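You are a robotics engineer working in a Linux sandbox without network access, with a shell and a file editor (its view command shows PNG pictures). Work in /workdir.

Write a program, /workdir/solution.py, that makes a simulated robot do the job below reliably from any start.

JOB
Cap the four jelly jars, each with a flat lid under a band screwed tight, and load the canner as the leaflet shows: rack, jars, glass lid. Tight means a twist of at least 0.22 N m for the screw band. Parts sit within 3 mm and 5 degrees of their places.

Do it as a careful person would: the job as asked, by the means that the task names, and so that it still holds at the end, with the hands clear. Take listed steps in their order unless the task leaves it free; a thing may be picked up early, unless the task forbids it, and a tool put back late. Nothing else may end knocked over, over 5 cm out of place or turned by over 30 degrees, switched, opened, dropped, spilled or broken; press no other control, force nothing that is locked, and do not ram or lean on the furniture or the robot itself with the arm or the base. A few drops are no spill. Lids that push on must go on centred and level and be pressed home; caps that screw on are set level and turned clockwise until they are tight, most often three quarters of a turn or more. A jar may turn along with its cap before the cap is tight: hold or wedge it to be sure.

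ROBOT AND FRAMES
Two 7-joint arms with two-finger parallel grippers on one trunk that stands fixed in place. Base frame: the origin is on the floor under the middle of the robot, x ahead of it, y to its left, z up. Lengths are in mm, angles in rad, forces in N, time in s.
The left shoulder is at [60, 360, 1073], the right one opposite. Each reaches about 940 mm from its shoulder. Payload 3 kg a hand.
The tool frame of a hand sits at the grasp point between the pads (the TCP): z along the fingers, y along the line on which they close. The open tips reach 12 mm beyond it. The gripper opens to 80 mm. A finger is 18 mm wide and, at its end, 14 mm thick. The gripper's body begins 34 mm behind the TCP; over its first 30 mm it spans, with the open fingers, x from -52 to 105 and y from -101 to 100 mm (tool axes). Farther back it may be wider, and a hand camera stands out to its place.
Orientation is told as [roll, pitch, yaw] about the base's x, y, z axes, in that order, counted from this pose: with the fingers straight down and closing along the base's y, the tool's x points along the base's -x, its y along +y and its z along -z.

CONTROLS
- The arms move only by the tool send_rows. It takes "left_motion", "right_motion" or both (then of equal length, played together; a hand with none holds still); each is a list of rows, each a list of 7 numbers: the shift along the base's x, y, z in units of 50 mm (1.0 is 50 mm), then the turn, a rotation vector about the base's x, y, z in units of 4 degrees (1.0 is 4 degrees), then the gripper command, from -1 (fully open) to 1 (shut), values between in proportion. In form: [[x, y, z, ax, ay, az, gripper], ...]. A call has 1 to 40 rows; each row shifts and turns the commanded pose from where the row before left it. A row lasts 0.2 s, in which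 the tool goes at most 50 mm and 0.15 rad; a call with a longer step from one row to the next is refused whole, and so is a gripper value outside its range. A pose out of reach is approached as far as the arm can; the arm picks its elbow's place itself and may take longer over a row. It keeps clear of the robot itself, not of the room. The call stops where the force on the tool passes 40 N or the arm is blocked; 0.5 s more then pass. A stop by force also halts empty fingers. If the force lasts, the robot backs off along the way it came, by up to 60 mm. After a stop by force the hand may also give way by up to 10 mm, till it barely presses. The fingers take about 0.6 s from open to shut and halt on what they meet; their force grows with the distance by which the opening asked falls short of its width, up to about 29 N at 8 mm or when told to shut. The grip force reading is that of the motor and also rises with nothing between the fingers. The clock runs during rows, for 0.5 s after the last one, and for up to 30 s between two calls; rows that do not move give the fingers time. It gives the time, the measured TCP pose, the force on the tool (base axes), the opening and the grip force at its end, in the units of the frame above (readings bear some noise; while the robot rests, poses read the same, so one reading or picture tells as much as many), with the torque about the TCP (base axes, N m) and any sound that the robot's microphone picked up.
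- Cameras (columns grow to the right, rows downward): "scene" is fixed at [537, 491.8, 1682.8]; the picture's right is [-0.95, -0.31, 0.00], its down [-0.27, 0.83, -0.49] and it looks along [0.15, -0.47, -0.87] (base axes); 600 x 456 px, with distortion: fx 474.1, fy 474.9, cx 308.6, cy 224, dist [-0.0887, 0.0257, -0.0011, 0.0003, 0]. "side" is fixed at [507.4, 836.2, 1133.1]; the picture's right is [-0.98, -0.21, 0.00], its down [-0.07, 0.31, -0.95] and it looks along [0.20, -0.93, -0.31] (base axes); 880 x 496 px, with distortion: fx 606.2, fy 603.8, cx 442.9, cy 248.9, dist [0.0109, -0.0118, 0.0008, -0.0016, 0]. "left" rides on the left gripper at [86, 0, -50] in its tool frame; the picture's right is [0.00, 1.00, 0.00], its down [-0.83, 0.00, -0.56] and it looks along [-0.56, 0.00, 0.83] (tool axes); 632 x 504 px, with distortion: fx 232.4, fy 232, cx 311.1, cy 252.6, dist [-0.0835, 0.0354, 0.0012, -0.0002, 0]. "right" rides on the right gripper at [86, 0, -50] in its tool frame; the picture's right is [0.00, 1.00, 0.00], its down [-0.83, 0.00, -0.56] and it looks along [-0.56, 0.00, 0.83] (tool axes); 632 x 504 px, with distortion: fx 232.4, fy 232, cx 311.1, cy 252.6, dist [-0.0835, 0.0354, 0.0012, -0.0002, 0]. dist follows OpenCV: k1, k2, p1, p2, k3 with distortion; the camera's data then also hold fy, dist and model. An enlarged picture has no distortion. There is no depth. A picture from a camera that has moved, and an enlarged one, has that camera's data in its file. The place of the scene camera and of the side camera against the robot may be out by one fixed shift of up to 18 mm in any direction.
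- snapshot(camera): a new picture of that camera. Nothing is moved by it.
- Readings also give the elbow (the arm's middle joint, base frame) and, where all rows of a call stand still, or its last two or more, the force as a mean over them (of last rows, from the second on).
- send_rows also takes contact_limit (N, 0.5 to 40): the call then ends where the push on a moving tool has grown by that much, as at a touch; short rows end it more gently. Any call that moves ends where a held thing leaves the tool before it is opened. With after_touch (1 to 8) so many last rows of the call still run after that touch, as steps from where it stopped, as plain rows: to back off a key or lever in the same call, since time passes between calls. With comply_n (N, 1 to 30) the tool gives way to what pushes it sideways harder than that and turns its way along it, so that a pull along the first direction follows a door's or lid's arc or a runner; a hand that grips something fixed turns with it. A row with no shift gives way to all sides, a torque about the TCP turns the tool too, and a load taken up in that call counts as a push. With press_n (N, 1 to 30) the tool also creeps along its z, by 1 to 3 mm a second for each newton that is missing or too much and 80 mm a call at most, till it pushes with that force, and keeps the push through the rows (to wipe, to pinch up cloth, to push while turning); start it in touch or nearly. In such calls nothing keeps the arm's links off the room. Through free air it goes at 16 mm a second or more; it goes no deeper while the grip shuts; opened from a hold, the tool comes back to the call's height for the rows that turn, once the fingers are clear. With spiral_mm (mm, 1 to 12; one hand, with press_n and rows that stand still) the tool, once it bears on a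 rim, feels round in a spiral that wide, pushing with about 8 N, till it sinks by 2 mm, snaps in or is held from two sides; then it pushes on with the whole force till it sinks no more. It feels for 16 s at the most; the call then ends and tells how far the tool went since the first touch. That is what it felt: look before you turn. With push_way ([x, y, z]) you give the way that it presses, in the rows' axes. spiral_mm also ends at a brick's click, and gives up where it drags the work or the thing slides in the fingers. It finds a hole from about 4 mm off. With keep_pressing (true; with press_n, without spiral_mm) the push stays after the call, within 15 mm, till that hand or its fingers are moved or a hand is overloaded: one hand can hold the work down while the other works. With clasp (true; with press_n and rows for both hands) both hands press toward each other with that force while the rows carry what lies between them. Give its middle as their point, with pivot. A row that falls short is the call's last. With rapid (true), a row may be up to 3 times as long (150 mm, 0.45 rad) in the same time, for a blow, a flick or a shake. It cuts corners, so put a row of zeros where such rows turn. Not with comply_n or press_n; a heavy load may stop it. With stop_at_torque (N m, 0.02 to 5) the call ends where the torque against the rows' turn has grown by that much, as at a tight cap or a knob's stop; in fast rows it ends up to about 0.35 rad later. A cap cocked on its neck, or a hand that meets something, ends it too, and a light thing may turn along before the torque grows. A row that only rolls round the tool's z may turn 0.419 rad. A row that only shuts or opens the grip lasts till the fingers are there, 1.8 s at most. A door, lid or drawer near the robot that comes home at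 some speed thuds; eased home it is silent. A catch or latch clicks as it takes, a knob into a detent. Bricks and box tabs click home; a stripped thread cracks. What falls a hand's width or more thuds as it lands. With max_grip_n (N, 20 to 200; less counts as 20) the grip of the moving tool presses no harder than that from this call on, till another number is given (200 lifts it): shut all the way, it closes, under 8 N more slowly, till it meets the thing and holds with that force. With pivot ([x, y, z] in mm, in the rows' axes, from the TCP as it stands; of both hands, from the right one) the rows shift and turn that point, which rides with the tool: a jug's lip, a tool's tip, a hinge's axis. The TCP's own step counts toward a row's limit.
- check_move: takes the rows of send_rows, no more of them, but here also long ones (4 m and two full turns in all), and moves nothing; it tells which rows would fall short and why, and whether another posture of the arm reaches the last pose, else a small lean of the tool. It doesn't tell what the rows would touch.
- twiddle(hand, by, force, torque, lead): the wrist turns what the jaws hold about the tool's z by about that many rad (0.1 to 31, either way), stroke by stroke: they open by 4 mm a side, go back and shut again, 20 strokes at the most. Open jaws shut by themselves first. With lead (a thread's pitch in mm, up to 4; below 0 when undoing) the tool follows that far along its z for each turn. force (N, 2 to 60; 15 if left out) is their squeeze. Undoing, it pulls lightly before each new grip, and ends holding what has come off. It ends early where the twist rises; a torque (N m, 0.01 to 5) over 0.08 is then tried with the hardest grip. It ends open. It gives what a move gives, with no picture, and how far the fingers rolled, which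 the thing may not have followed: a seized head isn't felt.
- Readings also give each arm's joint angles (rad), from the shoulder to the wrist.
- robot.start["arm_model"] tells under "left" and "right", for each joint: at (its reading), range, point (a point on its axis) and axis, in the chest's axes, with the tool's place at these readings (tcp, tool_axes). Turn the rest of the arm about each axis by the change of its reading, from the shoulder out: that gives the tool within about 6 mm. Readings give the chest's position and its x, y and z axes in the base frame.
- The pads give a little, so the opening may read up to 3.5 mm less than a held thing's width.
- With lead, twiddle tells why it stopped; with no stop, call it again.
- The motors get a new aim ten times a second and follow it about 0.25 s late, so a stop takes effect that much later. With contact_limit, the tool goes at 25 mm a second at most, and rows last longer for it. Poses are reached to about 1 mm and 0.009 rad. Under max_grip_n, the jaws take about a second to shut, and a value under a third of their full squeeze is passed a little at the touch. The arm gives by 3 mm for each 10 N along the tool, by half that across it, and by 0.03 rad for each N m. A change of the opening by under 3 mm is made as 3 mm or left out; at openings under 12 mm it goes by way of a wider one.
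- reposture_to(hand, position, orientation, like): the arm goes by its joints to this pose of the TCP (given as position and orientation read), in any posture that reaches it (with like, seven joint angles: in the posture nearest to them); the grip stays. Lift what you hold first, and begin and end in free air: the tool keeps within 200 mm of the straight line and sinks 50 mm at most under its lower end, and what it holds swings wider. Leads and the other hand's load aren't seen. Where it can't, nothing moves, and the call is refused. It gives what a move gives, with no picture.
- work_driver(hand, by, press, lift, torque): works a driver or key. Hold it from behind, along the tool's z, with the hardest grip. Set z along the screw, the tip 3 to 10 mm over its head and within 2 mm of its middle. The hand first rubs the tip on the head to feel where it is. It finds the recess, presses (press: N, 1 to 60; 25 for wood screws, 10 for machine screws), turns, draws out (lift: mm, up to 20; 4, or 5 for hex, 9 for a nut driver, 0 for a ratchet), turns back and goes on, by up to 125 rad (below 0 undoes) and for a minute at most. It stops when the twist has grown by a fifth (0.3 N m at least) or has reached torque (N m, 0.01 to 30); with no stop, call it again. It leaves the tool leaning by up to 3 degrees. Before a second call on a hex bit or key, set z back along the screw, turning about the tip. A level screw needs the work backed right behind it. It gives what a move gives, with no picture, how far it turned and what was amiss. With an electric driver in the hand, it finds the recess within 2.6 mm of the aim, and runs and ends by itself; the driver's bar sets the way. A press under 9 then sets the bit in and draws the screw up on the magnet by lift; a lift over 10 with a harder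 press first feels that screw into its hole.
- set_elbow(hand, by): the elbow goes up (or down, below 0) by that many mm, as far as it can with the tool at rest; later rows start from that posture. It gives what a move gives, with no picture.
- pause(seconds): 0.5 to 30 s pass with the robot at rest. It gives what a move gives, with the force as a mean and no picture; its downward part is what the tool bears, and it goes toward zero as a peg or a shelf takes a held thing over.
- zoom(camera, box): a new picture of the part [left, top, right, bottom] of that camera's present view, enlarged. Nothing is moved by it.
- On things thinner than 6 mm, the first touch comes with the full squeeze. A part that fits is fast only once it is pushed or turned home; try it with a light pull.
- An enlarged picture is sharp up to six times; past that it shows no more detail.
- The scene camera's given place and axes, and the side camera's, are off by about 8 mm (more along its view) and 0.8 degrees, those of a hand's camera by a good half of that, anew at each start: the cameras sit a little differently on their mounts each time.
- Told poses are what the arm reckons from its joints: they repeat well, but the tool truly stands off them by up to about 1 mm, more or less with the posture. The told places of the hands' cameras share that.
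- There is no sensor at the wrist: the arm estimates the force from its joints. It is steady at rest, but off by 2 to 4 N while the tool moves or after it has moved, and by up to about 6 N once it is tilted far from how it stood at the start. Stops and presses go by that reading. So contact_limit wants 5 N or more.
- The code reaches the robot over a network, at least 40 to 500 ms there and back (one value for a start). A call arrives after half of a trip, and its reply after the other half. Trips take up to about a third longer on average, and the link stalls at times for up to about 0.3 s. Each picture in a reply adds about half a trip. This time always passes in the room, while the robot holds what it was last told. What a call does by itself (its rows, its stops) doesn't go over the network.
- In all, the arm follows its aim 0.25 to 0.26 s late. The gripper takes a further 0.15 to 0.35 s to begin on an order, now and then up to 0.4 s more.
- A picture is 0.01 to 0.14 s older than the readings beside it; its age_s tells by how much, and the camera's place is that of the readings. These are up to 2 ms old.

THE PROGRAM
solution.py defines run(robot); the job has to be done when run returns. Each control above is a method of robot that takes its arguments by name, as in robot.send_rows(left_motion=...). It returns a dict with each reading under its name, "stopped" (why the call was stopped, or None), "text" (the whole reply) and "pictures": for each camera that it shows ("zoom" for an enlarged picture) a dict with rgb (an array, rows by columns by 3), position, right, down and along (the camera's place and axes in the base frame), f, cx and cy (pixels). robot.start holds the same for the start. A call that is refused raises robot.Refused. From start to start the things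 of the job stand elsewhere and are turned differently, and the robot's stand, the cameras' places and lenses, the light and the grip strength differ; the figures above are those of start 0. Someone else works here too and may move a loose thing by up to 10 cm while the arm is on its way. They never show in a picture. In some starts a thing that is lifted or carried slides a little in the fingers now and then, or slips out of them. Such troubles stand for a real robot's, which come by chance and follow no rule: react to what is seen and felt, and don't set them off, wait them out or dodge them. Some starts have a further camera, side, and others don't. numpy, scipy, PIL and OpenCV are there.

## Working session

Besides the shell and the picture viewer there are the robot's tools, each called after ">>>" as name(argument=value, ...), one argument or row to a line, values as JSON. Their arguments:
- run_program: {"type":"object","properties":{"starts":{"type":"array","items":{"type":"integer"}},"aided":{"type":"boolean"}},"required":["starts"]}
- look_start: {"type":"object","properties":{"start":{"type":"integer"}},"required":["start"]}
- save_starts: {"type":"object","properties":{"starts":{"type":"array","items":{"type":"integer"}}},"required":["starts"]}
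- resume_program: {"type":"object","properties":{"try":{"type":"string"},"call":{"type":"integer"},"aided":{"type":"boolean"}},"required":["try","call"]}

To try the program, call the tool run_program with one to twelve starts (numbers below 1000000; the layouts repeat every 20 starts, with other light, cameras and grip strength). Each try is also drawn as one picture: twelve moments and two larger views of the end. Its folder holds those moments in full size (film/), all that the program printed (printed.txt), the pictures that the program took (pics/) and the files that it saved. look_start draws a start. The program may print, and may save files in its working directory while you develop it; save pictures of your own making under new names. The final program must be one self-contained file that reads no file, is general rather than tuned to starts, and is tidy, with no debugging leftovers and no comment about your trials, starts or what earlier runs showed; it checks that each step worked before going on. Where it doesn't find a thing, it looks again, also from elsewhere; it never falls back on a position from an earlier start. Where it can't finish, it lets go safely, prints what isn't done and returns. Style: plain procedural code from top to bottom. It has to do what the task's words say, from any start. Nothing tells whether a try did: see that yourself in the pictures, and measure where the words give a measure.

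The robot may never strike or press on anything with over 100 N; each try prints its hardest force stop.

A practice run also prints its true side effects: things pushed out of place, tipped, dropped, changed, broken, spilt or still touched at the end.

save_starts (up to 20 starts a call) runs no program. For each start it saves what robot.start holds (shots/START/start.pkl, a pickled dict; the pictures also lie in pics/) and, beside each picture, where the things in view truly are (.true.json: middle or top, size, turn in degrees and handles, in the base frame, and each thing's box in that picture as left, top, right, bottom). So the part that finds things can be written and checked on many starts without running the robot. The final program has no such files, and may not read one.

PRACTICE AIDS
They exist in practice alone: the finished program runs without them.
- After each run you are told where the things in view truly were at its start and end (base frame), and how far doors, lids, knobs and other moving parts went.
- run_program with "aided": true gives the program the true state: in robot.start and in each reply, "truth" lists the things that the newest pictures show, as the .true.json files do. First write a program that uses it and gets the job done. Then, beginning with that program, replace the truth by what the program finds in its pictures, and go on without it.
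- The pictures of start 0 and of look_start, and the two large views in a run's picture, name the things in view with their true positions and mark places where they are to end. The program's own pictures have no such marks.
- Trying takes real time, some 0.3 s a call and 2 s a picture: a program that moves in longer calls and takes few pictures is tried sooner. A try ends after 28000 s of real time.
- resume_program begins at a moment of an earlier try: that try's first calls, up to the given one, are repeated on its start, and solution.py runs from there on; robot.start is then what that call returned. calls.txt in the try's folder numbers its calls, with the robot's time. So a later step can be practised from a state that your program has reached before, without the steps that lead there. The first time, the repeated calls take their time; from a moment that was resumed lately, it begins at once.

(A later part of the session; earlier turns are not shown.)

```bash
cd /workdir && sed -n 900,1317p solution.py
```

```text
def free_spots(thing):
    """Poses on the tray's two outer rows that have room for the thing, the nearest first."""
    height = KINDS[thing["kind"]]["depth"] - 6.5
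    spots = np.array([(x, y, height, 0, 0) for x in range(-120, 121, 10) for y in (-83, 83)])
    spots = [upright(spot) for spot in placed(spots, things("tray")[0]["pose"])[0] if is_free(spot, thing)]
    return sorted(spots, key=lambda spot: apart(spot, thing["pose"]))


def put_back(hand):
    """Empties the hand: its load goes back where it came from, or to a free spot nearby."""
    thing = state["held"][hand]
    if thing is None:
        return
    home = upright(thing["pose"], thing["pose"][3])
    goals = [home]
    if thing["kind"] in TRAY_GOODS:
        spots = [spot for spot in [home] + free_spots(thing) if is_free(spot, thing)]
        goals = [spot for spot in spots if room_at(hand, spot).max() > 0] or goals
    for goal in goals[:1] + [spot for spot in goals if apart(spot, goals[0]) > 60][:1]:
        try:
            return put(hand, goal)
        except Setback:
            if not holds(hand, thing["kind"]):
                raise
    travel(hand, home, *posture(hand)[1:])
    here, yaw, lean = posture(hand)
    lower(hand, np.r_[here[:2], ground(here)], yaw, lean)
    let_go(hand, KINDS[thing["kind"]]["opening"])
    raise Setback(f"the {thing['kind']} was set down by touch alone")


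# ---------------------------------------------------------------- capping the jars

LID_RISE = 1.5          # the top of a lid over the jar's mouth
BAND_START = 9.3        # the top of a band over the mouth, where its thread begins
THREAD_PITCH = 5.
PINCH_YAW = 0.3
TIGHT_TORQUE = 0.44     # twice what is asked, since the arm only estimates it
TWIST_PLACE = np.array([650., 250., 990.])
TWIST_YAWS = (-0.9, -2.3)
SIDE_YAW, SIDE_LEAN = np.pi / 2, 1.33
SIDE_ROUTE = ((np.array([600., -150., 1060.]), 0.), (np.array([650., -50., 1040.]), SIDE_LEAN))


def can_screw(jar, pose, margin):
    """Whether the left hand could turn all the way round on the jar at this pose."""
    place = np.r_[pose[:2], ground(pose) + KINDS["capped jar"]["depth"] + 4]
    return (spare_reach("left", place, 0., 0.) > 3 * margin and not in_canner(pose)
            and clearances(place, 0., KINDS["capped jar"]["opening"], jar).min() > min(margin, 2.))


def bring_nearer(jar):
    spots = [spot for spot in free_spots(jar) if can_screw(jar, spot, 6.)]
    if not spots:
        raise Setback("the tray has no free spot for the jar")
    pick("left", jar, spots[0])
    jar["pose"] = spots[0].copy()
    put("left", spots[0])


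def is_astray(jar):
    """Whether a capped jar stands neither on the tray's floor nor down in the canner."""
    over = jar["pose"][2] - KINDS["capped jar"]["level"]
    return over > 20 if in_canner(jar["pose"]) else not -4.5 < over < 2


def gather_goods():
    """Takes stock; but a lost jar that landed astray, where it may topple or hide things, goes to the tray first."""
    for jar in things("capped jar"):
        if jar.get("lost") and find_lost(jar) and is_astray(jar):
            bring_nearer(jar)
    take_stock()


def fetch(jar, kind, rise):
    """Picks up the handiest lid or band for the jar; gives it and its goal, that far over the jar's top."""
    if not things(kind):
        raise Setback(f"no {kind} is in sight")
    goal = upright(locate("left", jar)[:3] + rise * UP)
    part = max(things(kind), key=lambda part: np.inf if is_held(part)
               else plan("left", part, goal)["merit"] - 0.002 * apart(part["pose"], goal))
    pick("left", part, goal)
    return part, goal


def lay_lid(jar):
    lid, goal = fetch(jar, "flat lid", LID_RISE)
    put("left", goal, jar, leeway=6.5)
    forget(lid)
    jar.update(kind="lidded jar", pose=goal)


def centre_lid(jar):
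    """Pinches lid and neck together from two sides, which centres the one on the other."""
    kind = KINDS["lidded jar"]
    put_back("left")
    locate("left", jar)
    take_hold("left", jar, kind["grip"], PINCH_YAW, 0.)
    set_opening("left", kind["opening"])
    go("left", posture("left")[0], PINCH_YAW - np.pi / 2, 0.)
    shut("left", "lidded jar")
    if reading("left", "width") > kind["width"] + 1:
        raise Setback("the lid lies askew")
    let_go("left", kind["opening"])
    jar["centred"] = True


def has_caught(jar):
    """Lifts a band that stopped high. If no lid shows under it, it has the jar on its thread and goes down again."""
    here, yaw, lean = posture("left")
    go("left", here + 35 * UP, step=8)
    rim, normals = placed(circle(22.3), jar["pose"])
    if tint(photograph("left", jar["pose"], 36), rim[normals @ heading(yaw) < -0.8]) == "gold":
        return False
    return lower("left", here, yaw, lean, beyond=12) is not None


def lay_band(jar):
    band, goal = fetch(jar, "band", BAND_START - LID_RISE)
    if bring_down("left", goal, jar) > 1.8 and not has_caught(jar):
        raise Setback("the band did not go over the jar's neck")
    let_go("left", KINDS["band"]["opening"])
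    forget(band)
    jar.update(kind="capped jar", pose=goal)


def band_is_down(jar):
    return jar["pose"][2] - ground(jar["pose"]) < KINDS["capped jar"]["depth"] + 2.5


def run_down(jar):
    """Turns the band down its thread in two long strokes, pressing lightly, until the jar turns along."""
    put_back("left")
    locate("left", jar)
    first, stroke, press = bearing("left", jar["pose"]) + WRIST_RANGE["left"][1] - 0.1, 4.9, 4.5
    take_hold("left", jar, 4., first, 0.)
    for number in range(2):
        if number:
            go("left", posture("left")[0], first, 0., turn=0.3)
            shut("left", "capped jar")
        top = posture("left")[0]
        end = top - (press + THREAD_PITCH * stroke / (2 * np.pi)) * UP
        if not (move("left", top - press * UP, step=2, pressing=True)
                and move("left", end, first - stroke, 0., turn=0.14, pressing=True)):
            raise Setback("the band jammed")
        move("left", np.r_[top[:2], reading("left", "position")[2]], step=2, pressing=True)
        set_opening("left", KINDS["capped jar"]["opening"])
    move("left", posture("left")[0] + 25 * UP, step=8)
    jar["pose"][2] = ground(jar["pose"]) + KINDS["capped jar"]["depth"]
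    locate("left", jar)
    if not band_is_down(jar):
        raise Setback("the band did not go down its thread")
    jar["down"] = True


def twist_tight():
    """Turns the band clockwise in small steps until the wrist has felt it tight three times."""
    felt = 0
    for _ in range(3):
        yaw, torque = TWIST_YAWS[0], 0.
        while yaw > TWIST_YAWS[1]:
            yaw -= 0.02 if torque > 0.15 else 0.04
            move("left", yaw=yaw, pressing=True)
            torque = reading("left", "moment")[2]
            felt += torque >= TIGHT_TORQUE
            if felt == 3:
                return
        set_opening("left", KINDS["capped jar"]["opening"])
        move("left", yaw=TWIST_YAWS[0])
        shut("left", "capped jar")
    raise Setback("the band does not tighten")


def withdraw_right():
    """Opens the right hand and takes it back from beside the left one, the way it came."""
    set_opening("right", 80)
    here = posture("right")[0]
    if here[1] > TWIST_PLACE[1] - 70:
        go("right", here - 52 * tool_axes(SIDE_YAW, SIDE_LEAN)[:, 2], step=10)
        go("right", posture("right")[0] + [0, -57, 27])
    for place, lean in SIDE_ROUTE[::-1]:
        go("right", place, SIDE_YAW, lean)


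def tighten(jar):
    """Lifts the jar by its band, grips its body from the side with the right hand, and twists the band tight."""
    pick("left", jar, jar["pose"])
    for look in range(4):
        travel("left", TWIST_PLACE - tool_axes(TWIST_YAWS[0], jar["lean"]) @ jar["offset"], TWIST_YAWS[0], jar["lean"])
        if look == 3 or not has_slid("left"):
            break
    body, fingers = TWIST_PLACE - 44.5 * UP, tool_axes(SIDE_YAW, SIDE_LEAN)[:, 2]
    state["opening"]["right"] = 80
    for place, lean in SIDE_ROUTE:
        go("right", place, SIDE_YAW, lean)
    go("right", body + [0, -110, 40], SIDE_YAW, SIDE_LEAN)
    go("right", body - 55 * fingers, SIDE_YAW, SIDE_LEAN, step=15)
    go("right", body - 3 * fingers, SIDE_YAW, SIDE_LEAN, step=8)
    shut("right", "capped jar")
    twist_tight()
    jar["tight"] = True
    withdraw_right()
    put_back("left")


def is_well_placed(jar):
    return can_screw(jar, jar["pose"], 3. if jar["kind"] == "open jar" else 0.5)


def urgency(jar):
    """Orders the jars: the one in the hand first, then the one farthest along, then the handiest."""
    return is_held(jar), JARS.index(jar["kind"]), is_well_placed(jar), -jar["pose"][0]


def cap_jars():
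    """Takes the jars through their stages, one at a time: lid, band, run down, tighten."""
    park("right")
    if not state["mount"]["left"].any():
        calibrate_left()
    refresh("left", "canner")
    gather_goods()
    for _ in range(40):
        waiting = [jar for jar in things(*JARS) if not jar.get("tight")]
        if not waiting:
            break
        jar = max(waiting, key=urgency)
        if jar.get("down"):
            tighten(jar)
        elif is_held(jar) or not is_well_placed(jar):
            bring_nearer(jar)
        elif jar["kind"] == "open jar":
            lay_lid(jar)
        elif jar["kind"] == "lidded jar" and not jar.get("centred"):
            centre_lid(jar)
        elif jar["kind"] == "lidded jar":
            lay_band(jar)
        else:
            run_down(jar)
    put_back("left")
    if sum(bool(jar.get("tight")) for jar in things("capped jar")) != 4:
        raise Setback("not all four jars are capped")


# ---------------------------------------------------------------- loading the canner

def find_canner():
    """Measures the canner anew, with the right hand unless that holds something."""
    if state["held"]["right"] is None:
        locate("right", refresh("right", "canner"))
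    else:
        park("right")
        locate("left", refresh("left", "canner"))
        park("left")


def correction_for(miss):
    """How to shift the aim after a small miss: by half of it only, since it is partly scatter."""
    most = np.array([1., 1., 0., 0.012, 0., 0.])
    return np.clip(-miss / 2, -most, most)


def seat_with_right(kind, hover, leeway):
    """Carries the rack or the glass lid to its seat, and again until it is measured to sit there."""
    park("left")
    if not state["mount"]["right"].any():
        calibrate_right()
    canner, thing = things("canner")[0], refresh("right", kind)
    correction = np.zeros(6)
    for leeway in leeway + 0.25 * np.arange(5):
        covered = kind == "glass lid" and not is_held(thing) and apart(thing["pose"], canner["pose"]) < 150
        if not covered:
            find_canner()
        if in_canner(thing["pose"]) and not is_held(thing):
            miss = locate("right", thing) - seat(thing)
            if np.hypot(*miss[:2]) < leeway and abs(miss[2]) < 4 and abs(miss[3]) < leeway / 70:
                return
            correction += correction_for(miss)
        pick("right", thing, seat(thing))
        thing["carried"] = True
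        if covered:
            find_canner()
        put("right", seat(thing) + correction, canner, hover)
    raise Setback(f"the {kind} does not sit at its place")


def place_rack():
    seat_with_right("rack", 115, 1.)


def stands_in(jar, pocket, leeway):
    return apart(jar["pose"], pocket) < leeway and jar["pose"][2] < pocket[2] + 4


def load_jar(hand, jar, pocket):
    """Sets the jar in the pocket, and again with a corrected aim until it is measured to stand in its middle."""
    park(OTHER[hand])
    rack = things("rack")[0]
    locate(hand, things("canner")[0])
    locate(hand, rack)
    pocket = min(pockets(), key=lambda other: apart(other, pocket))
    goal = pocket.copy()
    for leeway in (1.5, 1.8, 2.1):
        pick(hand, jar, goal)
        put(hand, goal, rack, 115)
        goal += correction_for(locate(hand, jar) - pocket)
        if stands_in(jar, pocket, leeway):
            jar["loaded"] = True
            return
    raise Setback("the jar does not stand in its pocket")


def survey_load():
    """Finds the canner, the rack and the jars anew, and notes which jars stand in their pockets."""
    park("right")
    locate("left", refresh("left", "canner"))
    rack = things("rack")[0]
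    rack["pose"] = seat(rack)
    gather_goods()
    locate("left", rack)
    for jar in things("capped jar"):
        if in_canner(jar["pose"]) and not is_held(jar):
            locate("left", jar)
            jar["loaded"] = any(stands_in(jar, pocket, 2.1) for pocket in pockets())


def load_jars():
    """Fills the rack's pockets, the farthest first, each with the hand and the jar that suit it best."""
    if state["unsure"]:
        survey_load()
    for _ in range(4):
        waiting = [jar for jar in things("capped jar") if not jar.get("loaded")]
        waiting = ([jar for jar in waiting if is_held(jar)]
                   or [jar for jar in waiting if in_canner(jar["pose"])][:1] or waiting)
        if not waiting:
            break
        others = [jar["pose"] for jar in things("capped jar") if jar is not waiting[0] and not is_held(jar)]
        free = [pocket for pocket in pockets() if all(apart(pocket, other) > 45 for other in others)] or pockets()
        if in_canner(waiting[0]["pose"]):
            pocket = min(free, key=lambda pocket: apart(pocket, waiting[0]["pose"]))
        else:
            pocket = max(free, key=lambda pocket: apart(pocket, SHOULDER["left"]))
        ways = [(plan(hand, jar, pocket)["merit"] + (hand == "left") + 0.001 * jar["pose"][0], hand, jar)
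                for jar in waiting for hand in ("left", "right") if not is_held(jar) or state["held"][hand] is jar]
        _, hand, jar = max(ways, key=lambda way: way[0])
        load_jar(hand, jar, pocket)
    if sum(bool(jar.get("loaded")) for jar in things("capped jar")) != 4:
        raise Setback("not all four jars are in the rack")


def place_glass():
    seat_with_right("glass lid", 35, 1.8)


# ---------------------------------------------------------------- the whole job

def recover():
    """After a setback: finds out what the hands still hold, frees the empty ones and lifts them clear.

    Until it is seen again, a lost thing counts as standing under the hand, as high as the canner's rim.
    """
    if posture("right")[2] > 0.6:
        if state["held"]["left"] is not None and holds("right", "capped jar"):
            set_opening("left", 0)
        withdraw_right()
    for hand, held in state["held"].items():
        set_opening(hand, state["opening"][hand], 20 if held is not None and held["kind"] == "flat lid" else 200)
        if held is not None and not holds(hand, held["kind"]):
            held["pose"][:3] = *posture(hand)[0][:2], KINDS["canner"]["level"] + KINDS[held["kind"]]["depth"]
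            held["lost"] = True
            state["held"][hand] = held = None
        if held is None:
            set_opening(hand, min(80., max(state["opening"][hand], reading(hand, "width") + 6)))
        travel(hand, *posture(hand))
        if held is not None:
            held["setbacks"] += 1
            if held["setbacks"] > 1:
                put_back(hand)


def attempt(step):
    """Does a step of the job; after a setback it recovers, looks again and goes on from there."""
    state["unsure"] = False
    for _ in range(12):
        try:
            if state["unsure"]:
                recover()
            step()
            return True
        except (Setback, state["robot"].Refused) as reason:
            print(f"Setback: {reason}.")
            state["unsure"] = True
    return False


def clear_hands():
    for hand in ("right", "left"):
        put_back(hand)
        park(hand)


def give_up():
    recover()
    clear_hands()


def run(robot):
    state.update(robot=robot, readings=dict(robot.start), things=[], opening={"left": 80, "right": 80},
                 held={"left": None, "right": None}, mount={"left": np.zeros(6), "right": np.zeros(6)},
                 cast={"left": 0.15, "right": 0.15})
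    state["aim"] = {"left": tool("left"), "right": tool("right")}
    steps = [("capping the jars", cap_jars), ("putting the rack in", place_rack), ("loading the jars", load_jars),
             ("putting the glass lid on", place_glass)]
    while steps and attempt(steps[0][1]):
        del steps[0]
    undone = [name for name, _ in steps]
    if not attempt(give_up if undone else clear_hands):
        undone.append("clearing the hands")
    print(f"Not done: {', '.join(undone)}." if undone else "Done: the jars are capped and the canner is loaded.")
```

>>> run_program(
  starts=[533,600,601,602,603,604,605,606,607,608,609,613],
)

```text
start 533: the program ran to its end; ended at 1427 s after 842 calls; force stops 0; side effects: none; picture: runs/034_start533/film.png
truly, at the start (base frame, mm): enamel canner middle [773.0, -20.0, 800.0], turned 4.0 degrees; jar rack middle [654.0, -271.0, 792.0], turned -88.0 degrees; glass canner lid middle [840.0, -400.0, 771.0], turned -90.0 degrees; grape jelly jar middle [623.0, 167.0, 784.0], turned -88.0 degrees; flat jar lid middle [621.0, 250.0, 765.0], turned -88.0 degrees; grape jelly jar middle [703.0, 170.0, 784.0], turned -88.0 degrees; flat jar lid middle [700.0, 252.0, 765.0], turned -88.0 degrees; grape jelly jar middle [783.0, 172.0, 784.0], turned -88.0 degrees; flat jar lid middle [780.0, 255.0, 765.0], turned -88.0 degrees; grape jelly jar middle [863.0, 175.0, 784.0], turned -88.0 degrees; flat jar lid middle [860.0, 258.0, 765.0], turned -88.0 degrees; screw band middle [618.0, 333.0, 761.0], turned -88.0 degrees; screw band middle [698.0, 335.0, 761.0], turned -88.0 degrees; screw band middle [778.0, 338.0, 761.0], turned -88.0 degrees; screw band middle [857.0, 341.0, 761.0], turned -88.0 degrees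; canning tray middle [740.0, 254.0, 756.0], turned -88.0 degrees
truly, at the end (base frame, mm): enamel canner middle [773.0, -20.0, 800.0], turned 4.0 degrees; jar rack middle [773.0, -20.0, 796.0], turned -86.0 degrees; glass canner lid middle [772.0, -20.0, 864.0], turned -82.0 degrees; grape jelly jar middle [815.0, -58.0, 787.0], turned 168.0 degrees; flat jar lid middle [815.0, -58.0, 817.0], turned 168.0 degrees; grape jelly jar middle [731.0, 18.0, 787.0], turned 99.0 degrees; flat jar lid middle [731.0, 18.0, 817.0], turned 98.0 degrees; grape jelly jar middle [737.0, -62.0, 787.0], turned -39.0 degrees; flat jar lid middle [737.0, -62.0, 817.0], turned -39.0 degrees; grape jelly jar middle [810.0, 23.0, 787.0], turned -71.0 degrees; flat jar lid middle [810.0, 23.0, 817.0], turned -72.0 degrees; screw band middle [810.0, 23.0, 812.0], turned -166.0 degrees; screw band middle [815.0, -58.0, 812.0], turned 73.0 degrees; screw band middle [731.0, 18.0, 812.0], turned 2.0 degrees; screw band middle [737.0, -62.0, 812.0], turned -134.0 degrees; canning tray middle [741.0, 254.0, 756.0], turned -88.0 degrees
Setback: the left arm was stopped in row 4 (left hand): the held thing left the tool; the commanded pose is now the measured one.
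Setback: the band has moved.
Done: the jars are capped and the canner is loaded.

start 600: the program ran to its end; ended at 1448 s after 776 calls; force stops 0; side effects: none; picture: runs/034_start600/film.png
truly, at the start (base frame, mm): enamel canner middle [697.0, -32.0, 800.0], turned 3.0 degrees; jar rack middle [650.0, -278.0, 792.0], turned -89.0 degrees; glass canner lid middle [840.0, -400.0, 771.0], turned -90.0 degrees; grape jelly jar middle [619.0, 172.0, 784.0], turned -92.0 degrees; flat jar lid middle [621.0, 255.0, 765.0], turned -92.0 degrees; grape jelly jar middle [699.0, 170.0, 784.0], turned -92.0 degrees; flat jar lid middle [701.0, 253.0, 765.0], turned -92.0 degrees; grape jelly jar middle [779.0, 167.0, 784.0], turned -92.0 degrees; flat jar lid middle [781.0, 250.0, 765.0], turned -92.0 degrees; grape jelly jar middle [859.0, 165.0, 784.0], turned -92.0 degrees; flat jar lid middle [861.0, 248.0, 765.0], turned -92.0 degrees; screw band middle [624.0, 338.0, 761.0], turned -92.0 degrees; screw band middle [704.0, 336.0, 761.0], turned -92.0 degrees; screw band middle [784.0, 333.0, 761.0], turned -92.0 degrees; screw band middle [864.0, 331.0, 761.0], turned -92.0 degrees
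truly, at the end (base frame, mm): enamel canner middle [697.0, -32.0, 800.0], turned 3.0 degrees; jar rack middle [696.0, -31.0, 796.0], turned -87.0 degrees; glass canner lid middle [696.0, -31.0, 864.0], turned -88.0 degrees; grape jelly jar middle [655.0, 7.0, 787.0], turned -103.0 degrees; flat jar lid middle [654.0, 7.0, 817.0], turned -104.0 degrees; grape jelly jar middle [658.0, -73.0, 787.0], turned -43.0 degrees; flat jar lid middle [658.0, -73.0, 817.0], turned -44.0 degrees; grape jelly jar middle [739.0, -69.0, 787.0], turned 56.0 degrees; flat jar lid middle [739.0, -68.0, 817.0], turned 56.0 degrees; grape jelly jar middle [734.0, 11.0, 787.0], turned -15.0 degrees; flat jar lid middle [735.0, 11.0, 817.0], turned -15.0 degrees; screw band middle [739.0, -69.0, 812.0], turned -40.0 degrees; screw band middle [655.0, 7.0, 812.0], turned 155.0 degrees; screw band middle [658.0, -73.0, 812.0], turned -140.0 degrees; screw band middle [734.0, 11.0, 812.0], turned -112.0 degrees; canning tray middle [742.0, 252.0, 756.0], turned -92.0 degrees
Setback: the left arm was stopped in row 6 (left hand): the held thing left the tool; the commanded pose is now the measured one.
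Done: the jars are capped and the canner is loaded.

start 601: the program ran to its end; ended at 1455 s after 760 calls; force stops 0; side effects: none; picture: runs/034_start601/film.png
truly, at the start (base frame, mm): enamel canner middle [685.0, -30.0, 800.0], turned 0.0 degrees; jar rack middle [665.0, -250.0, 792.0], turned -90.0 degrees; glass canner lid middle [840.0, -400.0, 771.0], turned -90.0 degrees; grape jelly jar middle [615.0, 159.0, 784.0], turned -88.0 degrees; flat jar lid middle [612.0, 242.0, 765.0], turned -88.0 degrees; grape jelly jar middle [695.0, 162.0, 784.0], turned -88.0 degrees; flat jar lid middle [692.0, 245.0, 765.0], turned -88.0 degrees; grape jelly jar middle [775.0, 165.0, 784.0], turned -88.0 degrees; flat jar lid middle [772.0, 248.0, 765.0], turned -88.0 degrees; grape jelly jar middle [855.0, 168.0, 784.0], turned -88.0 degrees; flat jar lid middle [852.0, 251.0, 765.0], turned -88.0 degrees; screw band middle [608.0, 325.0, 761.0], turned -88.0 degrees; screw band middle [688.0, 328.0, 761.0], turned -88.0 degrees; screw band middle [768.0, 331.0, 761.0], turned -88.0 degrees; screw band middle [848.0, 334.0, 761.0], turned -88.0 degrees; canning tray middle [732.0, 247.0, 756.0], turned -88.0 degrees
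truly, at the end (base frame, mm): enamel canner middle [685.0, -30.0, 800.0], turned 0.0 degrees; jar rack middle [685.0, -30.0, 796.0], turned -90.0 degrees; glass canner lid middle [685.0, -31.0, 864.0], turned -90.0 degrees; grape jelly jar middle [645.0, 9.0, 787.0], turned -75.0 degrees; flat jar lid middle [644.0, 10.0, 817.0], turned -74.0 degrees; grape jelly jar middle [646.0, -70.0, 787.0], turned -108.0 degrees; flat jar lid middle [645.0, -70.0, 817.0], turned -108.0 degrees; grape jelly jar middle [725.0, -71.0, 787.0], turned -123.0 degrees; flat jar lid middle [725.0, -71.0, 817.0], turned -123.0 degrees; grape jelly jar middle [726.0, 9.0, 787.0], turned -64.0 degrees; flat jar lid middle [726.0, 9.0, 817.0], turned -64.0 degrees; screw band middle [725.0, -71.0, 812.0], turned 141.0 degrees; screw band middle [645.0, 9.0, 812.0], turned -169.0 degrees; screw band middle [646.0, -70.0, 812.0], turned 155.0 degrees; screw band middle [726.0, 9.0, 812.0], turned -159.0 degrees; canning tray middle [732.0, 247.0, 756.0], turned -88.0 degrees
Setback: the band has moved.
Done: the jars are capped and the canner is loaded.

start 602: the program ran to its end; ended at 1747 s after 903 calls; force stops 0; side effects: none; picture: runs/034_start602/film.png
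truly, at the start (base frame, mm): enamel canner middle [771.0, 14.0, 800.0], turned 2.0 degrees; jar rack middle [646.0, -258.0, 792.0], turned -93.0 degrees; glass canner lid middle [840.0, -400.0, 771.0], turned -90.0 degrees; grape jelly jar middle [614.0, 185.0, 784.0], turned -91.0 degrees; flat jar lid middle [616.0, 268.0, 765.0], turned -91.0 degrees; grape jelly jar middle [694.0, 184.0, 784.0], turned -91.0 degrees; flat jar lid middle [696.0, 267.0, 765.0], turned -91.0 degrees; grape jelly jar middle [774.0, 182.0, 784.0], turned -91.0 degrees; flat jar lid middle [776.0, 265.0, 765.0], turned -91.0 degrees; grape jelly jar middle [854.0, 180.0, 784.0], turned -91.0 degrees; flat jar lid middle [856.0, 263.0, 765.0], turned -91.0 degrees; screw band middle [617.0, 351.0, 761.0], turned -91.0 degrees; screw band middle [697.0, 350.0, 761.0], turned -91.0 degrees; screw band middle [777.0, 348.0, 761.0], turned -91.0 degrees; screw band middle [857.0, 346.0, 761.0], turned -91.0 degrees; canning tray middle [736.0, 266.0, 756.0], turned -91.0 degrees
truly, at the end (base frame, mm): enamel canner middle [771.0, 14.0, 800.0], turned 2.0 degrees; jar rack middle [771.0, 14.0, 796.0], turned -88.0 degrees; glass canner lid middle [771.0, 12.0, 864.0], turned 35.0 degrees; grape jelly jar middle [730.0, 51.0, 787.0], turned -130.0 degrees; flat jar lid middle [730.0, 51.0, 817.0], turned -128.0 degrees; grape jelly jar middle [812.0, -26.0, 787.0], turned -89.0 degrees; flat jar lid middle [812.0, -26.0, 817.0], turned -89.0 degrees; grape jelly jar middle [733.0, -28.0, 787.0], turned -125.0 degrees; flat jar lid middle [734.0, -28.0, 817.0], turned -125.0 degrees; grape jelly jar middle [811.0, 54.0, 787.0], turned 68.0 degrees; flat jar lid middle [811.0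, 54.0, 817.0], turned 68.0 degrees; screw band middle [733.0, -28.0, 812.0], turned 138.0 degrees; screw band middle [730.0, 51.0, 812.0], turned 137.0 degrees; screw band middle [812.0, -26.0, 812.0], turned 175.0 degrees; screw band middle [811.0, 54.0, 812.0], turned -27.0 degrees; canning tray middle [736.0, 266.0, 756.0], turned -91.0 degrees
Setback: the band did not go over the jar's neck.
Setback: the band is not where it was.
Done: the jars are capped and the canner is loaded.

start 603: the program ran to its end; ended at 1250 s after 771 calls; force stops 0; side effects: none; picture: runs/034_start603/film.png
truly, at the start (base frame, mm): enamel canner middle [725.0, -18.0, 800.0], turned -3.0 degrees; jar rack middle [648.0, -267.0, 792.0], turned -91.0 degrees; glass canner lid middle [840.0, -400.0, 771.0], turned -90.0 degrees; grape jelly jar middle [625.0, 158.0, 784.0], turned -85.0 degrees; flat jar lid middle [617.0, 241.0, 765.0], turned -85.0 degrees; grape jelly jar middle [705.0, 166.0, 784.0], turned -85.0 degrees; flat jar lid middle [697.0, 249.0, 765.0], turned -85.0 degrees; grape jelly jar middle [784.0, 174.0, 784.0], turned -85.0 degrees; flat jar lid middle [776.0, 256.0, 765.0], turned -85.0 degrees; grape jelly jar middle [864.0, 181.0, 784.0], turned -85.0 degrees; flat jar lid middle [856.0, 264.0, 765.0], turned -85.0 degrees; screw band middle [609.0, 324.0, 761.0], turned -85.0 degrees; screw band middle [689.0, 331.0, 761.0], turned -85.0 degrees; screw band middle [768.0, 339.0, 761.0], turned -85.0 degrees; screw band middle [848.0, 346.0, 761.0], turned -85.0 degrees; canning tray middle [736.0, 252.0, 756.0], turned -85.0 degrees
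truly, at the end (base frame, mm): enamel canner middle [725.0, -18.0, 800.0], turned -3.0 degrees; jar rack middle [725.0, -18.0, 796.0], turned -92.0 degrees; glass canner lid middle [726.0, -17.0, 864.0], turned -90.0 degrees; grape jelly jar middle [765.0, -59.0, 787.0], turned -62.0 degrees; flat jar lid middle [765.0, -59.0, 817.0], turned -62.0 degrees; grape jelly jar middle [687.0, 24.0, 787.0], turned -114.0 degrees; flat jar lid middle [687.0, 24.0, 817.0], turned -115.0 degrees; grape jelly jar middle [767.0, 20.0, 787.0], turned -90.0 degrees; flat jar lid middle [767.0, 20.0, 817.0], turned -89.0 degrees; grape jelly jar middle [683.0, -55.0, 787.0], turned -67.0 degrees; flat jar lid middle [684.0, -55.0, 817.0], turned -68.0 degrees; screw band middle [767.0, 20.0, 812.0], turned 179.0 degrees; screw band middle [765.0, -59.0, 812.0], turned -156.0 degrees; screw band middle [687.0, 24.0, 812.0], turned 151.0 degrees; screw band middle [683.0, -55.0, 812.0], turned -162.0 degrees; canning tray middle [737.0, 252.0, 756.0], turned -85.0 degrees
Done: the jars are capped and the canner is loaded.

start 604: the program ran to its end; ended at 1334 s after 766 calls; force stops 0; side effects: none; picture: runs/034_start604/film.png
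truly, at the start (base frame, mm): enamel canner middle [732.0, -36.0, 800.0], turned -1.0 degrees; jar rack middle [648.0, -265.0, 792.0], turned -87.0 degrees; glass canner lid middle [840.0, -400.0, 771.0], turned -90.0 degrees; grape jelly jar middle [618.0, 182.0, 784.0], turned -95.0 degrees; flat jar lid middle [626.0, 265.0, 765.0], turned -95.0 degrees; grape jelly jar middle [698.0, 175.0, 784.0], turned -95.0 degrees; flat jar lid middle [706.0, 257.0, 765.0], turned -95.0 degrees; grape jelly jar middle [778.0, 167.0, 784.0], turned -95.0 degrees; flat jar lid middle [786.0, 250.0, 765.0], turned -95.0 degrees; grape jelly jar middle [857.0, 159.0, 784.0], turned -95.0 degrees; flat jar lid middle [865.0, 242.0, 765.0], turned -95.0 degrees; screw band middle [634.0, 348.0, 761.0], turned -95.0 degrees; screw band middle [714.0, 340.0, 761.0], turned -95.0 degrees; screw band middle [793.0, 332.0, 761.0], turned -95.0 degrees; screw band middle [873.0, 325.0, 761.0], turned -95.0 degrees; canning tray middle [746.0, 254.0, 756.0], turned -95.0 degrees
truly, at the end (base frame, mm): enamel canner middle [732.0, -36.0, 800.0], turned -1.0 degrees; jar rack middle [732.0, -35.0, 796.0], turned -91.0 degrees; glass canner lid middle [733.0, -36.0, 864.0], turned -90.0 degrees; grape jelly jar middle [772.0, -75.0, 787.0], turned -61.0 degrees; flat jar lid middle [772.0, -75.0, 817.0], turned -60.0 degrees; grape jelly jar middle [692.0, 4.0, 787.0], turned -124.0 degrees; flat jar lid middle [692.0, 4.0, 817.0], turned -125.0 degrees; grape jelly jar middle [691.0, -74.0, 787.0], turned -63.0 degrees; flat jar lid middle [691.0, -74.0, 817.0], turned -63.0 degrees; grape jelly jar middle [773.0, 5.0, 787.0], turned 107.0 degrees; flat jar lid middle [772.0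, 5.0, 817.0], turned 106.0 degrees; screw band middle [691.0, -74.0, 812.0], turned -158.0 degrees; screw band middle [772.0, -75.0, 812.0], turned -154.0 degrees; screw band middle [692.0, 4.0, 812.0], turned 138.0 degrees; screw band middle [773.0, 5.0, 812.0], turned 12.0 degrees; canning tray middle [746.0, 254.0, 756.0], turned -95.0 degrees
Setback: the band has moved.
Done: the jars are capped and the canner is loaded.

start 605: the program ran to its end; ended at 1245 s after 713 calls; force stops 0; side effects: none; picture: runs/034_start605/film.png
truly, at the start (base frame, mm): enamel canner middle [694.0, -25.0, 800.0], turned 1.0 degrees; jar rack middle [653.0, -265.0, 792.0], turned -96.0 degrees; glass canner lid middle [840.0, -400.0, 771.0], turned -90.0 degrees; grape jelly jar middle [615.0, 158.0, 784.0], turned -91.0 degrees; flat jar lid middle [616.0, 241.0, 765.0], turned -91.0 degrees; grape jelly jar middle [695.0, 157.0, 784.0], turned -91.0 degrees; flat jar lid middle [696.0, 240.0, 765.0], turned -91.0 degrees; grape jelly jar middle [775.0, 156.0, 784.0], turned -91.0 degrees; flat jar lid middle [776.0, 239.0, 765.0], turned -91.0 degrees; grape jelly jar middle [855.0, 155.0, 784.0], turned -91.0 degrees; flat jar lid middle [856.0, 238.0, 765.0], turned -91.0 degrees; screw band middle [618.0, 324.0, 761.0], turned -91.0 degrees; screw band middle [698.0, 323.0, 761.0], turned -91.0 degrees; screw band middle [778.0, 322.0, 761.0], turned -91.0 degrees; screw band middle [858.0, 321.0, 761.0], turned -91.0 degrees; canning tray middle [736.0, 240.0, 756.0], turned -91.0 degrees
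truly, at the end (base frame, mm): enamel canner middle [694.0, -25.0, 800.0], turned 1.0 degrees; jar rack middle [695.0, -25.0, 796.0], turned -89.0 degrees; glass canner lid middle [694.0, -26.0, 864.0], turned -90.0 degrees; grape jelly jar middle [653.0, 14.0, 787.0], turned 21.0 degrees; flat jar lid middle [653.0, 14.0, 817.0], turned 22.0 degrees; grape jelly jar middle [655.0, -66.0, 787.0], turned -115.0 degrees; flat jar lid middle [655.0, -66.0, 817.0], turned -116.0 degrees; grape jelly jar middle [733.0, 16.0, 787.0], turned -52.0 degrees; flat jar lid middle [734.0, 16.0, 817.0], turned -52.0 degrees; grape jelly jar middle [736.0, -64.0, 787.0], turned 79.0 degrees; flat jar lid middle [736.0, -64.0, 817.0], turned 79.0 degrees; screw band middle [733.0, 16.0, 812.0], turned -150.0 degrees; screw band middle [653.0, 14.0, 812.0], turned -75.0 degrees; screw band middle [655.0, -66.0, 812.0], turned 149.0 degrees; screw band middle [736.0, -64.0, 812.0], turned -15.0 degrees; canning tray middle [736.0, 240.0, 756.0], turned -91.0 degrees
Done: the jars are capped and the canner is loaded.

start 606: the program ran to its end; ended at 1539 s after 813 calls; force stops 0; side effects: none; picture: runs/034_start606/film.png
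truly, at the start (base frame, mm): enamel canner middle [720.0, -33.0, 800.0], turned 2.0 degrees; jar rack middle [657.0, -260.0, 792.0], turned -91.0 degrees; glass canner lid middle [840.0, -400.0, 771.0], turned -90.0 degrees; grape jelly jar middle [620.0, 147.0, 784.0], turned -89.0 degrees; flat jar lid middle [619.0, 230.0, 765.0], turned -89.0 degrees; grape jelly jar middle [700.0, 148.0, 784.0], turned -89.0 degrees; flat jar lid middle [699.0, 231.0, 765.0], turned -89.0 degrees; grape jelly jar middle [780.0, 149.0, 784.0], turned -89.0 degrees; flat jar lid middle [779.0, 232.0, 765.0], turned -89.0 degrees; grape jelly jar middle [860.0, 150.0, 784.0], turned -89.0 degrees; flat jar lid middle [859.0, 233.0, 765.0], turned -89.0 degrees; screw band middle [618.0, 313.0, 761.0], turned -89.0 degrees; screw band middle [698.0, 314.0, 761.0], turned -89.0 degrees; screw band middle [778.0, 315.0, 761.0], turned -89.0 degrees; screw band middle [858.0, 316.0, 761.0], turned -89.0 degrees; canning tray middle [739.0, 231.0, 756.0], turned -89.0 degrees
truly, at the end (base frame, mm): enamel canner middle [720.0, -33.0, 800.0], turned 2.0 degrees; jar rack middle [719.0, -33.0, 796.0], turned -88.0 degrees; glass canner lid middle [721.0, -33.0, 864.0], turned -90.0 degrees; grape jelly jar middle [761.0, -72.0, 787.0], turned -71.0 degrees; flat jar lid middle [760.0, -73.0, 817.0], turned -72.0 degrees; grape jelly jar middle [678.0, 5.0, 787.0], turned 37.0 degrees; flat jar lid middle [679.0, 5.0, 817.0], turned 41.0 degrees; grape jelly jar middle [758.0, 8.0, 787.0], turned -89.0 degrees; flat jar lid middle [758.0, 8.0, 817.0], turned -90.0 degrees; grape jelly jar middle [681.0, -74.0, 787.0], turned -63.0 degrees; flat jar lid middle [681.0, -74.0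, 817.0], turned -64.0 degrees; screw band middle [758.0, 8.0, 812.0], turned 175.0 degrees; screw band middle [761.0, -72.0, 812.0], turned -166.0 degrees; screw band middle [678.0, 5.0, 812.0], turned -61.0 degrees; screw band middle [681.0, -74.0, 812.0], turned -158.0 degrees; canning tray middle [739.0, 231.0, 756.0], turned -89.0 degrees
Setback: the capped jar did not come along.
Setback: the open jar has moved.
Done: the jars are capped and the canner is loaded.

start 607: the program ran to its end; ended at 1553 s after 805 calls; force stops 0; side effects: none; picture: runs/034_start607/film.png
truly, at the start (base frame, mm): enamel canner middle [734.0, 3.0, 800.0], turned -3.0 degrees; jar rack middle [657.0, -250.0, 792.0], turned -92.0 degrees; glass canner lid middle [844.0, -399.0, 771.0], turned -89.0 degrees; grape jelly jar middle [632.0, 173.0, 784.0], turned -90.0 degrees; flat jar lid middle [632.0, 256.0, 765.0], turned -90.0 degrees; grape jelly jar middle [712.0, 174.0, 784.0], turned -90.0 degrees; flat jar lid middle [712.0, 257.0, 765.0], turned -90.0 degrees; grape jelly jar middle [792.0, 174.0, 784.0], turned -90.0 degrees; flat jar lid middle [792.0, 257.0, 765.0], turned -90.0 degrees; grape jelly jar middle [872.0, 174.0, 784.0], turned -90.0 degrees; flat jar lid middle [872.0, 257.0, 765.0], turned -90.0 degrees; screw band middle [631.0, 339.0, 761.0], turned -90.0 degrees; screw band middle [711.0, 340.0, 761.0], turned -90.0 degrees; screw band middle [791.0, 340.0, 761.0], turned -90.0 degrees; screw band middle [871.0, 340.0, 761.0], turned -90.0 degrees; canning tray middle [752.0, 257.0, 756.0], turned -90.0 degrees
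truly, at the end (base frame, mm): enamel canner middle [734.0, 3.0, 800.0], turned -3.0 degrees; jar rack middle [733.0, 3.0, 796.0], turned -93.0 degrees; glass canner lid middle [734.0, 2.0, 864.0], turned -89.0 degrees; grape jelly jar middle [771.0, -39.0, 787.0], turned -55.0 degrees; flat jar lid middle [772.0, -39.0, 817.0], turned -55.0 degrees; grape jelly jar middle [696.0, 44.0, 787.0], turned 141.0 degrees; flat jar lid middle [696.0, 45.0, 817.0], turned 144.0 degrees; grape jelly jar middle [776.0, 41.0, 787.0], turned -92.0 degrees; flat jar lid middle [776.0, 41.0, 817.0], turned -94.0 degrees; grape jelly jar middle [692.0, -35.0, 787.0], turned -80.0 degrees; flat jar lid middle [692.0, -35.0, 817.0], turned -81.0 degrees; screw band middle [776.0, 41.0, 812.0], turned 171.0 degrees; screw band middle [771.0, -39.0, 812.0], turned -159.0 degrees; screw band middle [696.0, 44.0, 812.0], turned 45.0 degrees; screw band middle [692.0, -35.0, 812.0], turned -175.0 degrees; canning tray middle [752.0, 257.0, 756.0], turned -90.0 degrees
Setback: the open jar is not where it was.
Done: the jars are capped and the canner is loaded.

start 608: the program ran to its end; ended at 1420 s after 792 calls; force stops 0; side effects: none; picture: runs/034_start608/film.png
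truly, at the start (base frame, mm): enamel canner middle [763.0, -15.0, 800.0], turned -2.0 degrees; jar rack middle [656.0, -275.0, 792.0], turned -88.0 degrees; glass canner lid middle [840.0, -400.0, 771.0], turned -90.0 degrees; grape jelly jar middle [618.0, 164.0, 784.0], turned -91.0 degrees; flat jar lid middle [619.0, 247.0, 765.0], turned -91.0 degrees; grape jelly jar middle [698.0, 163.0, 784.0], turned -91.0 degrees; flat jar lid middle [699.0, 246.0, 765.0], turned -91.0 degrees; grape jelly jar middle [778.0, 161.0, 784.0], turned -91.0 degrees; flat jar lid middle [779.0, 244.0, 765.0], turned -91.0 degrees; grape jelly jar middle [858.0, 159.0, 784.0], turned -91.0 degrees; flat jar lid middle [859.0, 242.0, 765.0], turned -91.0 degrees; screw band middle [621.0, 330.0, 761.0], turned -91.0 degrees; screw band middle [701.0, 328.0, 761.0], turned -91.0 degrees; screw band middle [781.0, 327.0, 761.0], turned -91.0 degrees; screw band middle [861.0, 325.0, 761.0], turned -91.0 degrees; canning tray middle [739.0, 245.0, 756.0], turned -91.0 degrees
truly, at the end (base frame, mm): enamel canner middle [763.0, -15.0, 800.0], turned -2.0 degrees; jar rack middle [762.0, -16.0, 796.0], turned -92.0 degrees; glass canner lid middle [762.0, -14.0, 864.0], turned -90.0 degrees; grape jelly jar middle [800.0, -56.0, 787.0], turned 143.0 degrees; flat jar lid middle [800.0, -56.0, 817.0], turned 145.0 degrees; grape jelly jar middle [723.0, 27.0, 787.0], turned -165.0 degrees; flat jar lid middle [723.0, 27.0, 817.0], turned -165.0 degrees; grape jelly jar middle [721.0, -54.0, 787.0], turned -72.0 degrees; flat jar lid middle [722.0, -53.0, 817.0], turned -72.0 degrees; grape jelly jar middle [804.0, 23.0, 787.0], turned 62.0 degrees; flat jar lid middle [803.0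, 23.0, 817.0], turned 63.0 degrees; screw band middle [721.0, -54.0, 812.0], turned -168.0 degrees; screw band middle [800.0, -56.0, 812.0], turned 48.0 degrees; screw band middle [723.0, 27.0, 812.0], turned 100.0 degrees; screw band middle [804.0, 23.0, 812.0], turned -31.0 degrees; canning tray middle [740.0, 245.0, 756.0], turned -91.0 degrees
truly, parts that move: spray bottle trigger turns from 0 (shut) to 20 (open) degrees: -0 at the start, -0 to -0 on the way, -0 at the end
Done: the jars are capped and the canner is loaded.

start 609: the program ran to its end; ended at 1269 s after 781 calls; force stops 0; side effects: none; picture: runs/034_start609/film.png
truly, at the start (base frame, mm): enamel canner middle [727.0, -24.0, 800.0], turned 0.0 degrees; jar rack middle [650.0, -252.0, 792.0], turned -86.0 degrees; glass canner lid middle [840.0, -400.0, 771.0], turned -90.0 degrees; grape jelly jar middle [614.0, 180.0, 784.0], turned -92.0 degrees; flat jar lid middle [617.0, 263.0, 765.0], turned -92.0 degrees; grape jelly jar middle [694.0, 177.0, 784.0], turned -92.0 degrees; flat jar lid middle [697.0, 260.0, 765.0], turned -92.0 degrees; grape jelly jar middle [774.0, 174.0, 784.0], turned -92.0 degrees; flat jar lid middle [777.0, 257.0, 765.0], turned -92.0 degrees; grape jelly jar middle [854.0, 171.0, 784.0], turned -92.0 degrees; flat jar lid middle [857.0, 254.0, 765.0], turned -92.0 degrees; screw band middle [620.0, 346.0, 761.0], turned -92.0 degrees; screw band middle [700.0, 343.0, 761.0], turned -92.0 degrees; screw band middle [780.0, 340.0, 761.0], turned -92.0 degrees; screw band middle [860.0, 337.0, 761.0], turned -92.0 degrees; canning tray middle [737.0, 258.0, 756.0], turned -92.0 degrees
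truly, at the end (base frame, mm): enamel canner middle [727.0, -24.0, 800.0], turned 0.0 degrees; jar rack middle [727.0, -23.0, 796.0], turned -90.0 degrees; glass canner lid middle [727.0, -23.0, 864.0], turned -90.0 degrees; grape jelly jar middle [767.0, -63.0, 787.0], turned -57.0 degrees; flat jar lid middle [767.0, -63.0, 817.0], turned -58.0 degrees; grape jelly jar middle [687.0, 17.0, 787.0], turned -146.0 degrees; flat jar lid middle [687.0, 18.0, 817.0], turned -145.0 degrees; grape jelly jar middle [687.0, -63.0, 787.0], turned -89.0 degrees; flat jar lid middle [686.0, -63.0, 817.0], turned -89.0 degrees; grape jelly jar middle [767.0, 16.0, 787.0], turned -73.0 degrees; flat jar lid middle [768.0, 17.0, 817.0], turned -73.0 degrees; screw band middle [687.0, -63.0, 812.0], turned 175.0 degrees; screw band middle [767.0, -63.0, 812.0], turned -154.0 degrees; screw band middle [687.0, 17.0, 812.0], turned 119.0 degrees; screw band middle [767.0, 16.0, 812.0], turned -168.0 degrees; canning tray middle [737.0, 259.0, 756.0], turned -92.0 degrees
Setback: the band did not go over the jar's neck.
Done: the jars are capped and the canner is loaded.

start 613: the program ran to its end; ended at 1250 s after 713 calls; force stops 0; side effects: none; picture: runs/034_start613/film.png
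truly, at the start (base frame, mm): enamel canner middle [773.0, -20.0, 800.0], turned 4.0 degrees; jar rack middle [654.0, -271.0, 792.0], turned -88.0 degrees; glass canner lid middle [840.0, -400.0, 771.0], turned -90.0 degrees; grape jelly jar middle [623.0, 167.0, 784.0], turned -88.0 degrees; flat jar lid middle [621.0, 250.0, 765.0], turned -88.0 degrees; grape jelly jar middle [703.0, 170.0, 784.0], turned -88.0 degrees; flat jar lid middle [700.0, 252.0, 765.0], turned -88.0 degrees; grape jelly jar middle [783.0, 172.0, 784.0], turned -88.0 degrees; flat jar lid middle [780.0, 255.0, 765.0], turned -88.0 degrees; grape jelly jar middle [863.0, 175.0, 784.0], turned -88.0 degrees; flat jar lid middle [860.0, 258.0, 765.0], turned -88.0 degrees; screw band middle [618.0, 333.0, 761.0], turned -88.0 degrees; screw band middle [698.0, 335.0, 761.0], turned -88.0 degrees; screw band middle [778.0, 338.0, 761.0], turned -88.0 degrees; screw band middle [857.0, 341.0, 761.0], turned -88.0 degrees; canning tray middle [740.0, 254.0, 756.0], turned -88.0 degrees
truly, at the end (base frame, mm): enamel canner middle [773.0, -20.0, 800.0], turned 4.0 degrees; jar rack middle [773.0, -20.0, 796.0], turned -86.0 degrees; glass canner lid middle [773.0, -20.0, 864.0], turned -78.0 degrees; grape jelly jar middle [815.0, -58.0, 787.0], turned 165.0 degrees; flat jar lid middle [815.0, -58.0, 817.0], turned 164.0 degrees; grape jelly jar middle [731.0, 18.0, 787.0], turned -73.0 degrees; flat jar lid middle [731.0, 18.0, 817.0], turned -73.0 degrees; grape jelly jar middle [810.0, 23.0, 787.0], turned -108.0 degrees; flat jar lid middle [809.0, 23.0, 817.0], turned -108.0 degrees; grape jelly jar middle [736.0, -62.0, 787.0], turned -18.0 degrees; flat jar lid middle [736.0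, -62.0, 817.0], turned -18.0 degrees; screw band middle [810.0, 23.0, 812.0], turned 156.0 degrees; screw band middle [815.0, -58.0, 812.0], turned 69.0 degrees; screw band middle [731.0, 18.0, 812.0], turned -169.0 degrees; screw band middle [736.0, -62.0, 812.0], turned -112.0 degrees; canning tray middle [741.0, 254.0, 756.0], turned -88.0 degrees
Done: the jars are capped and the canner is loaded.
```

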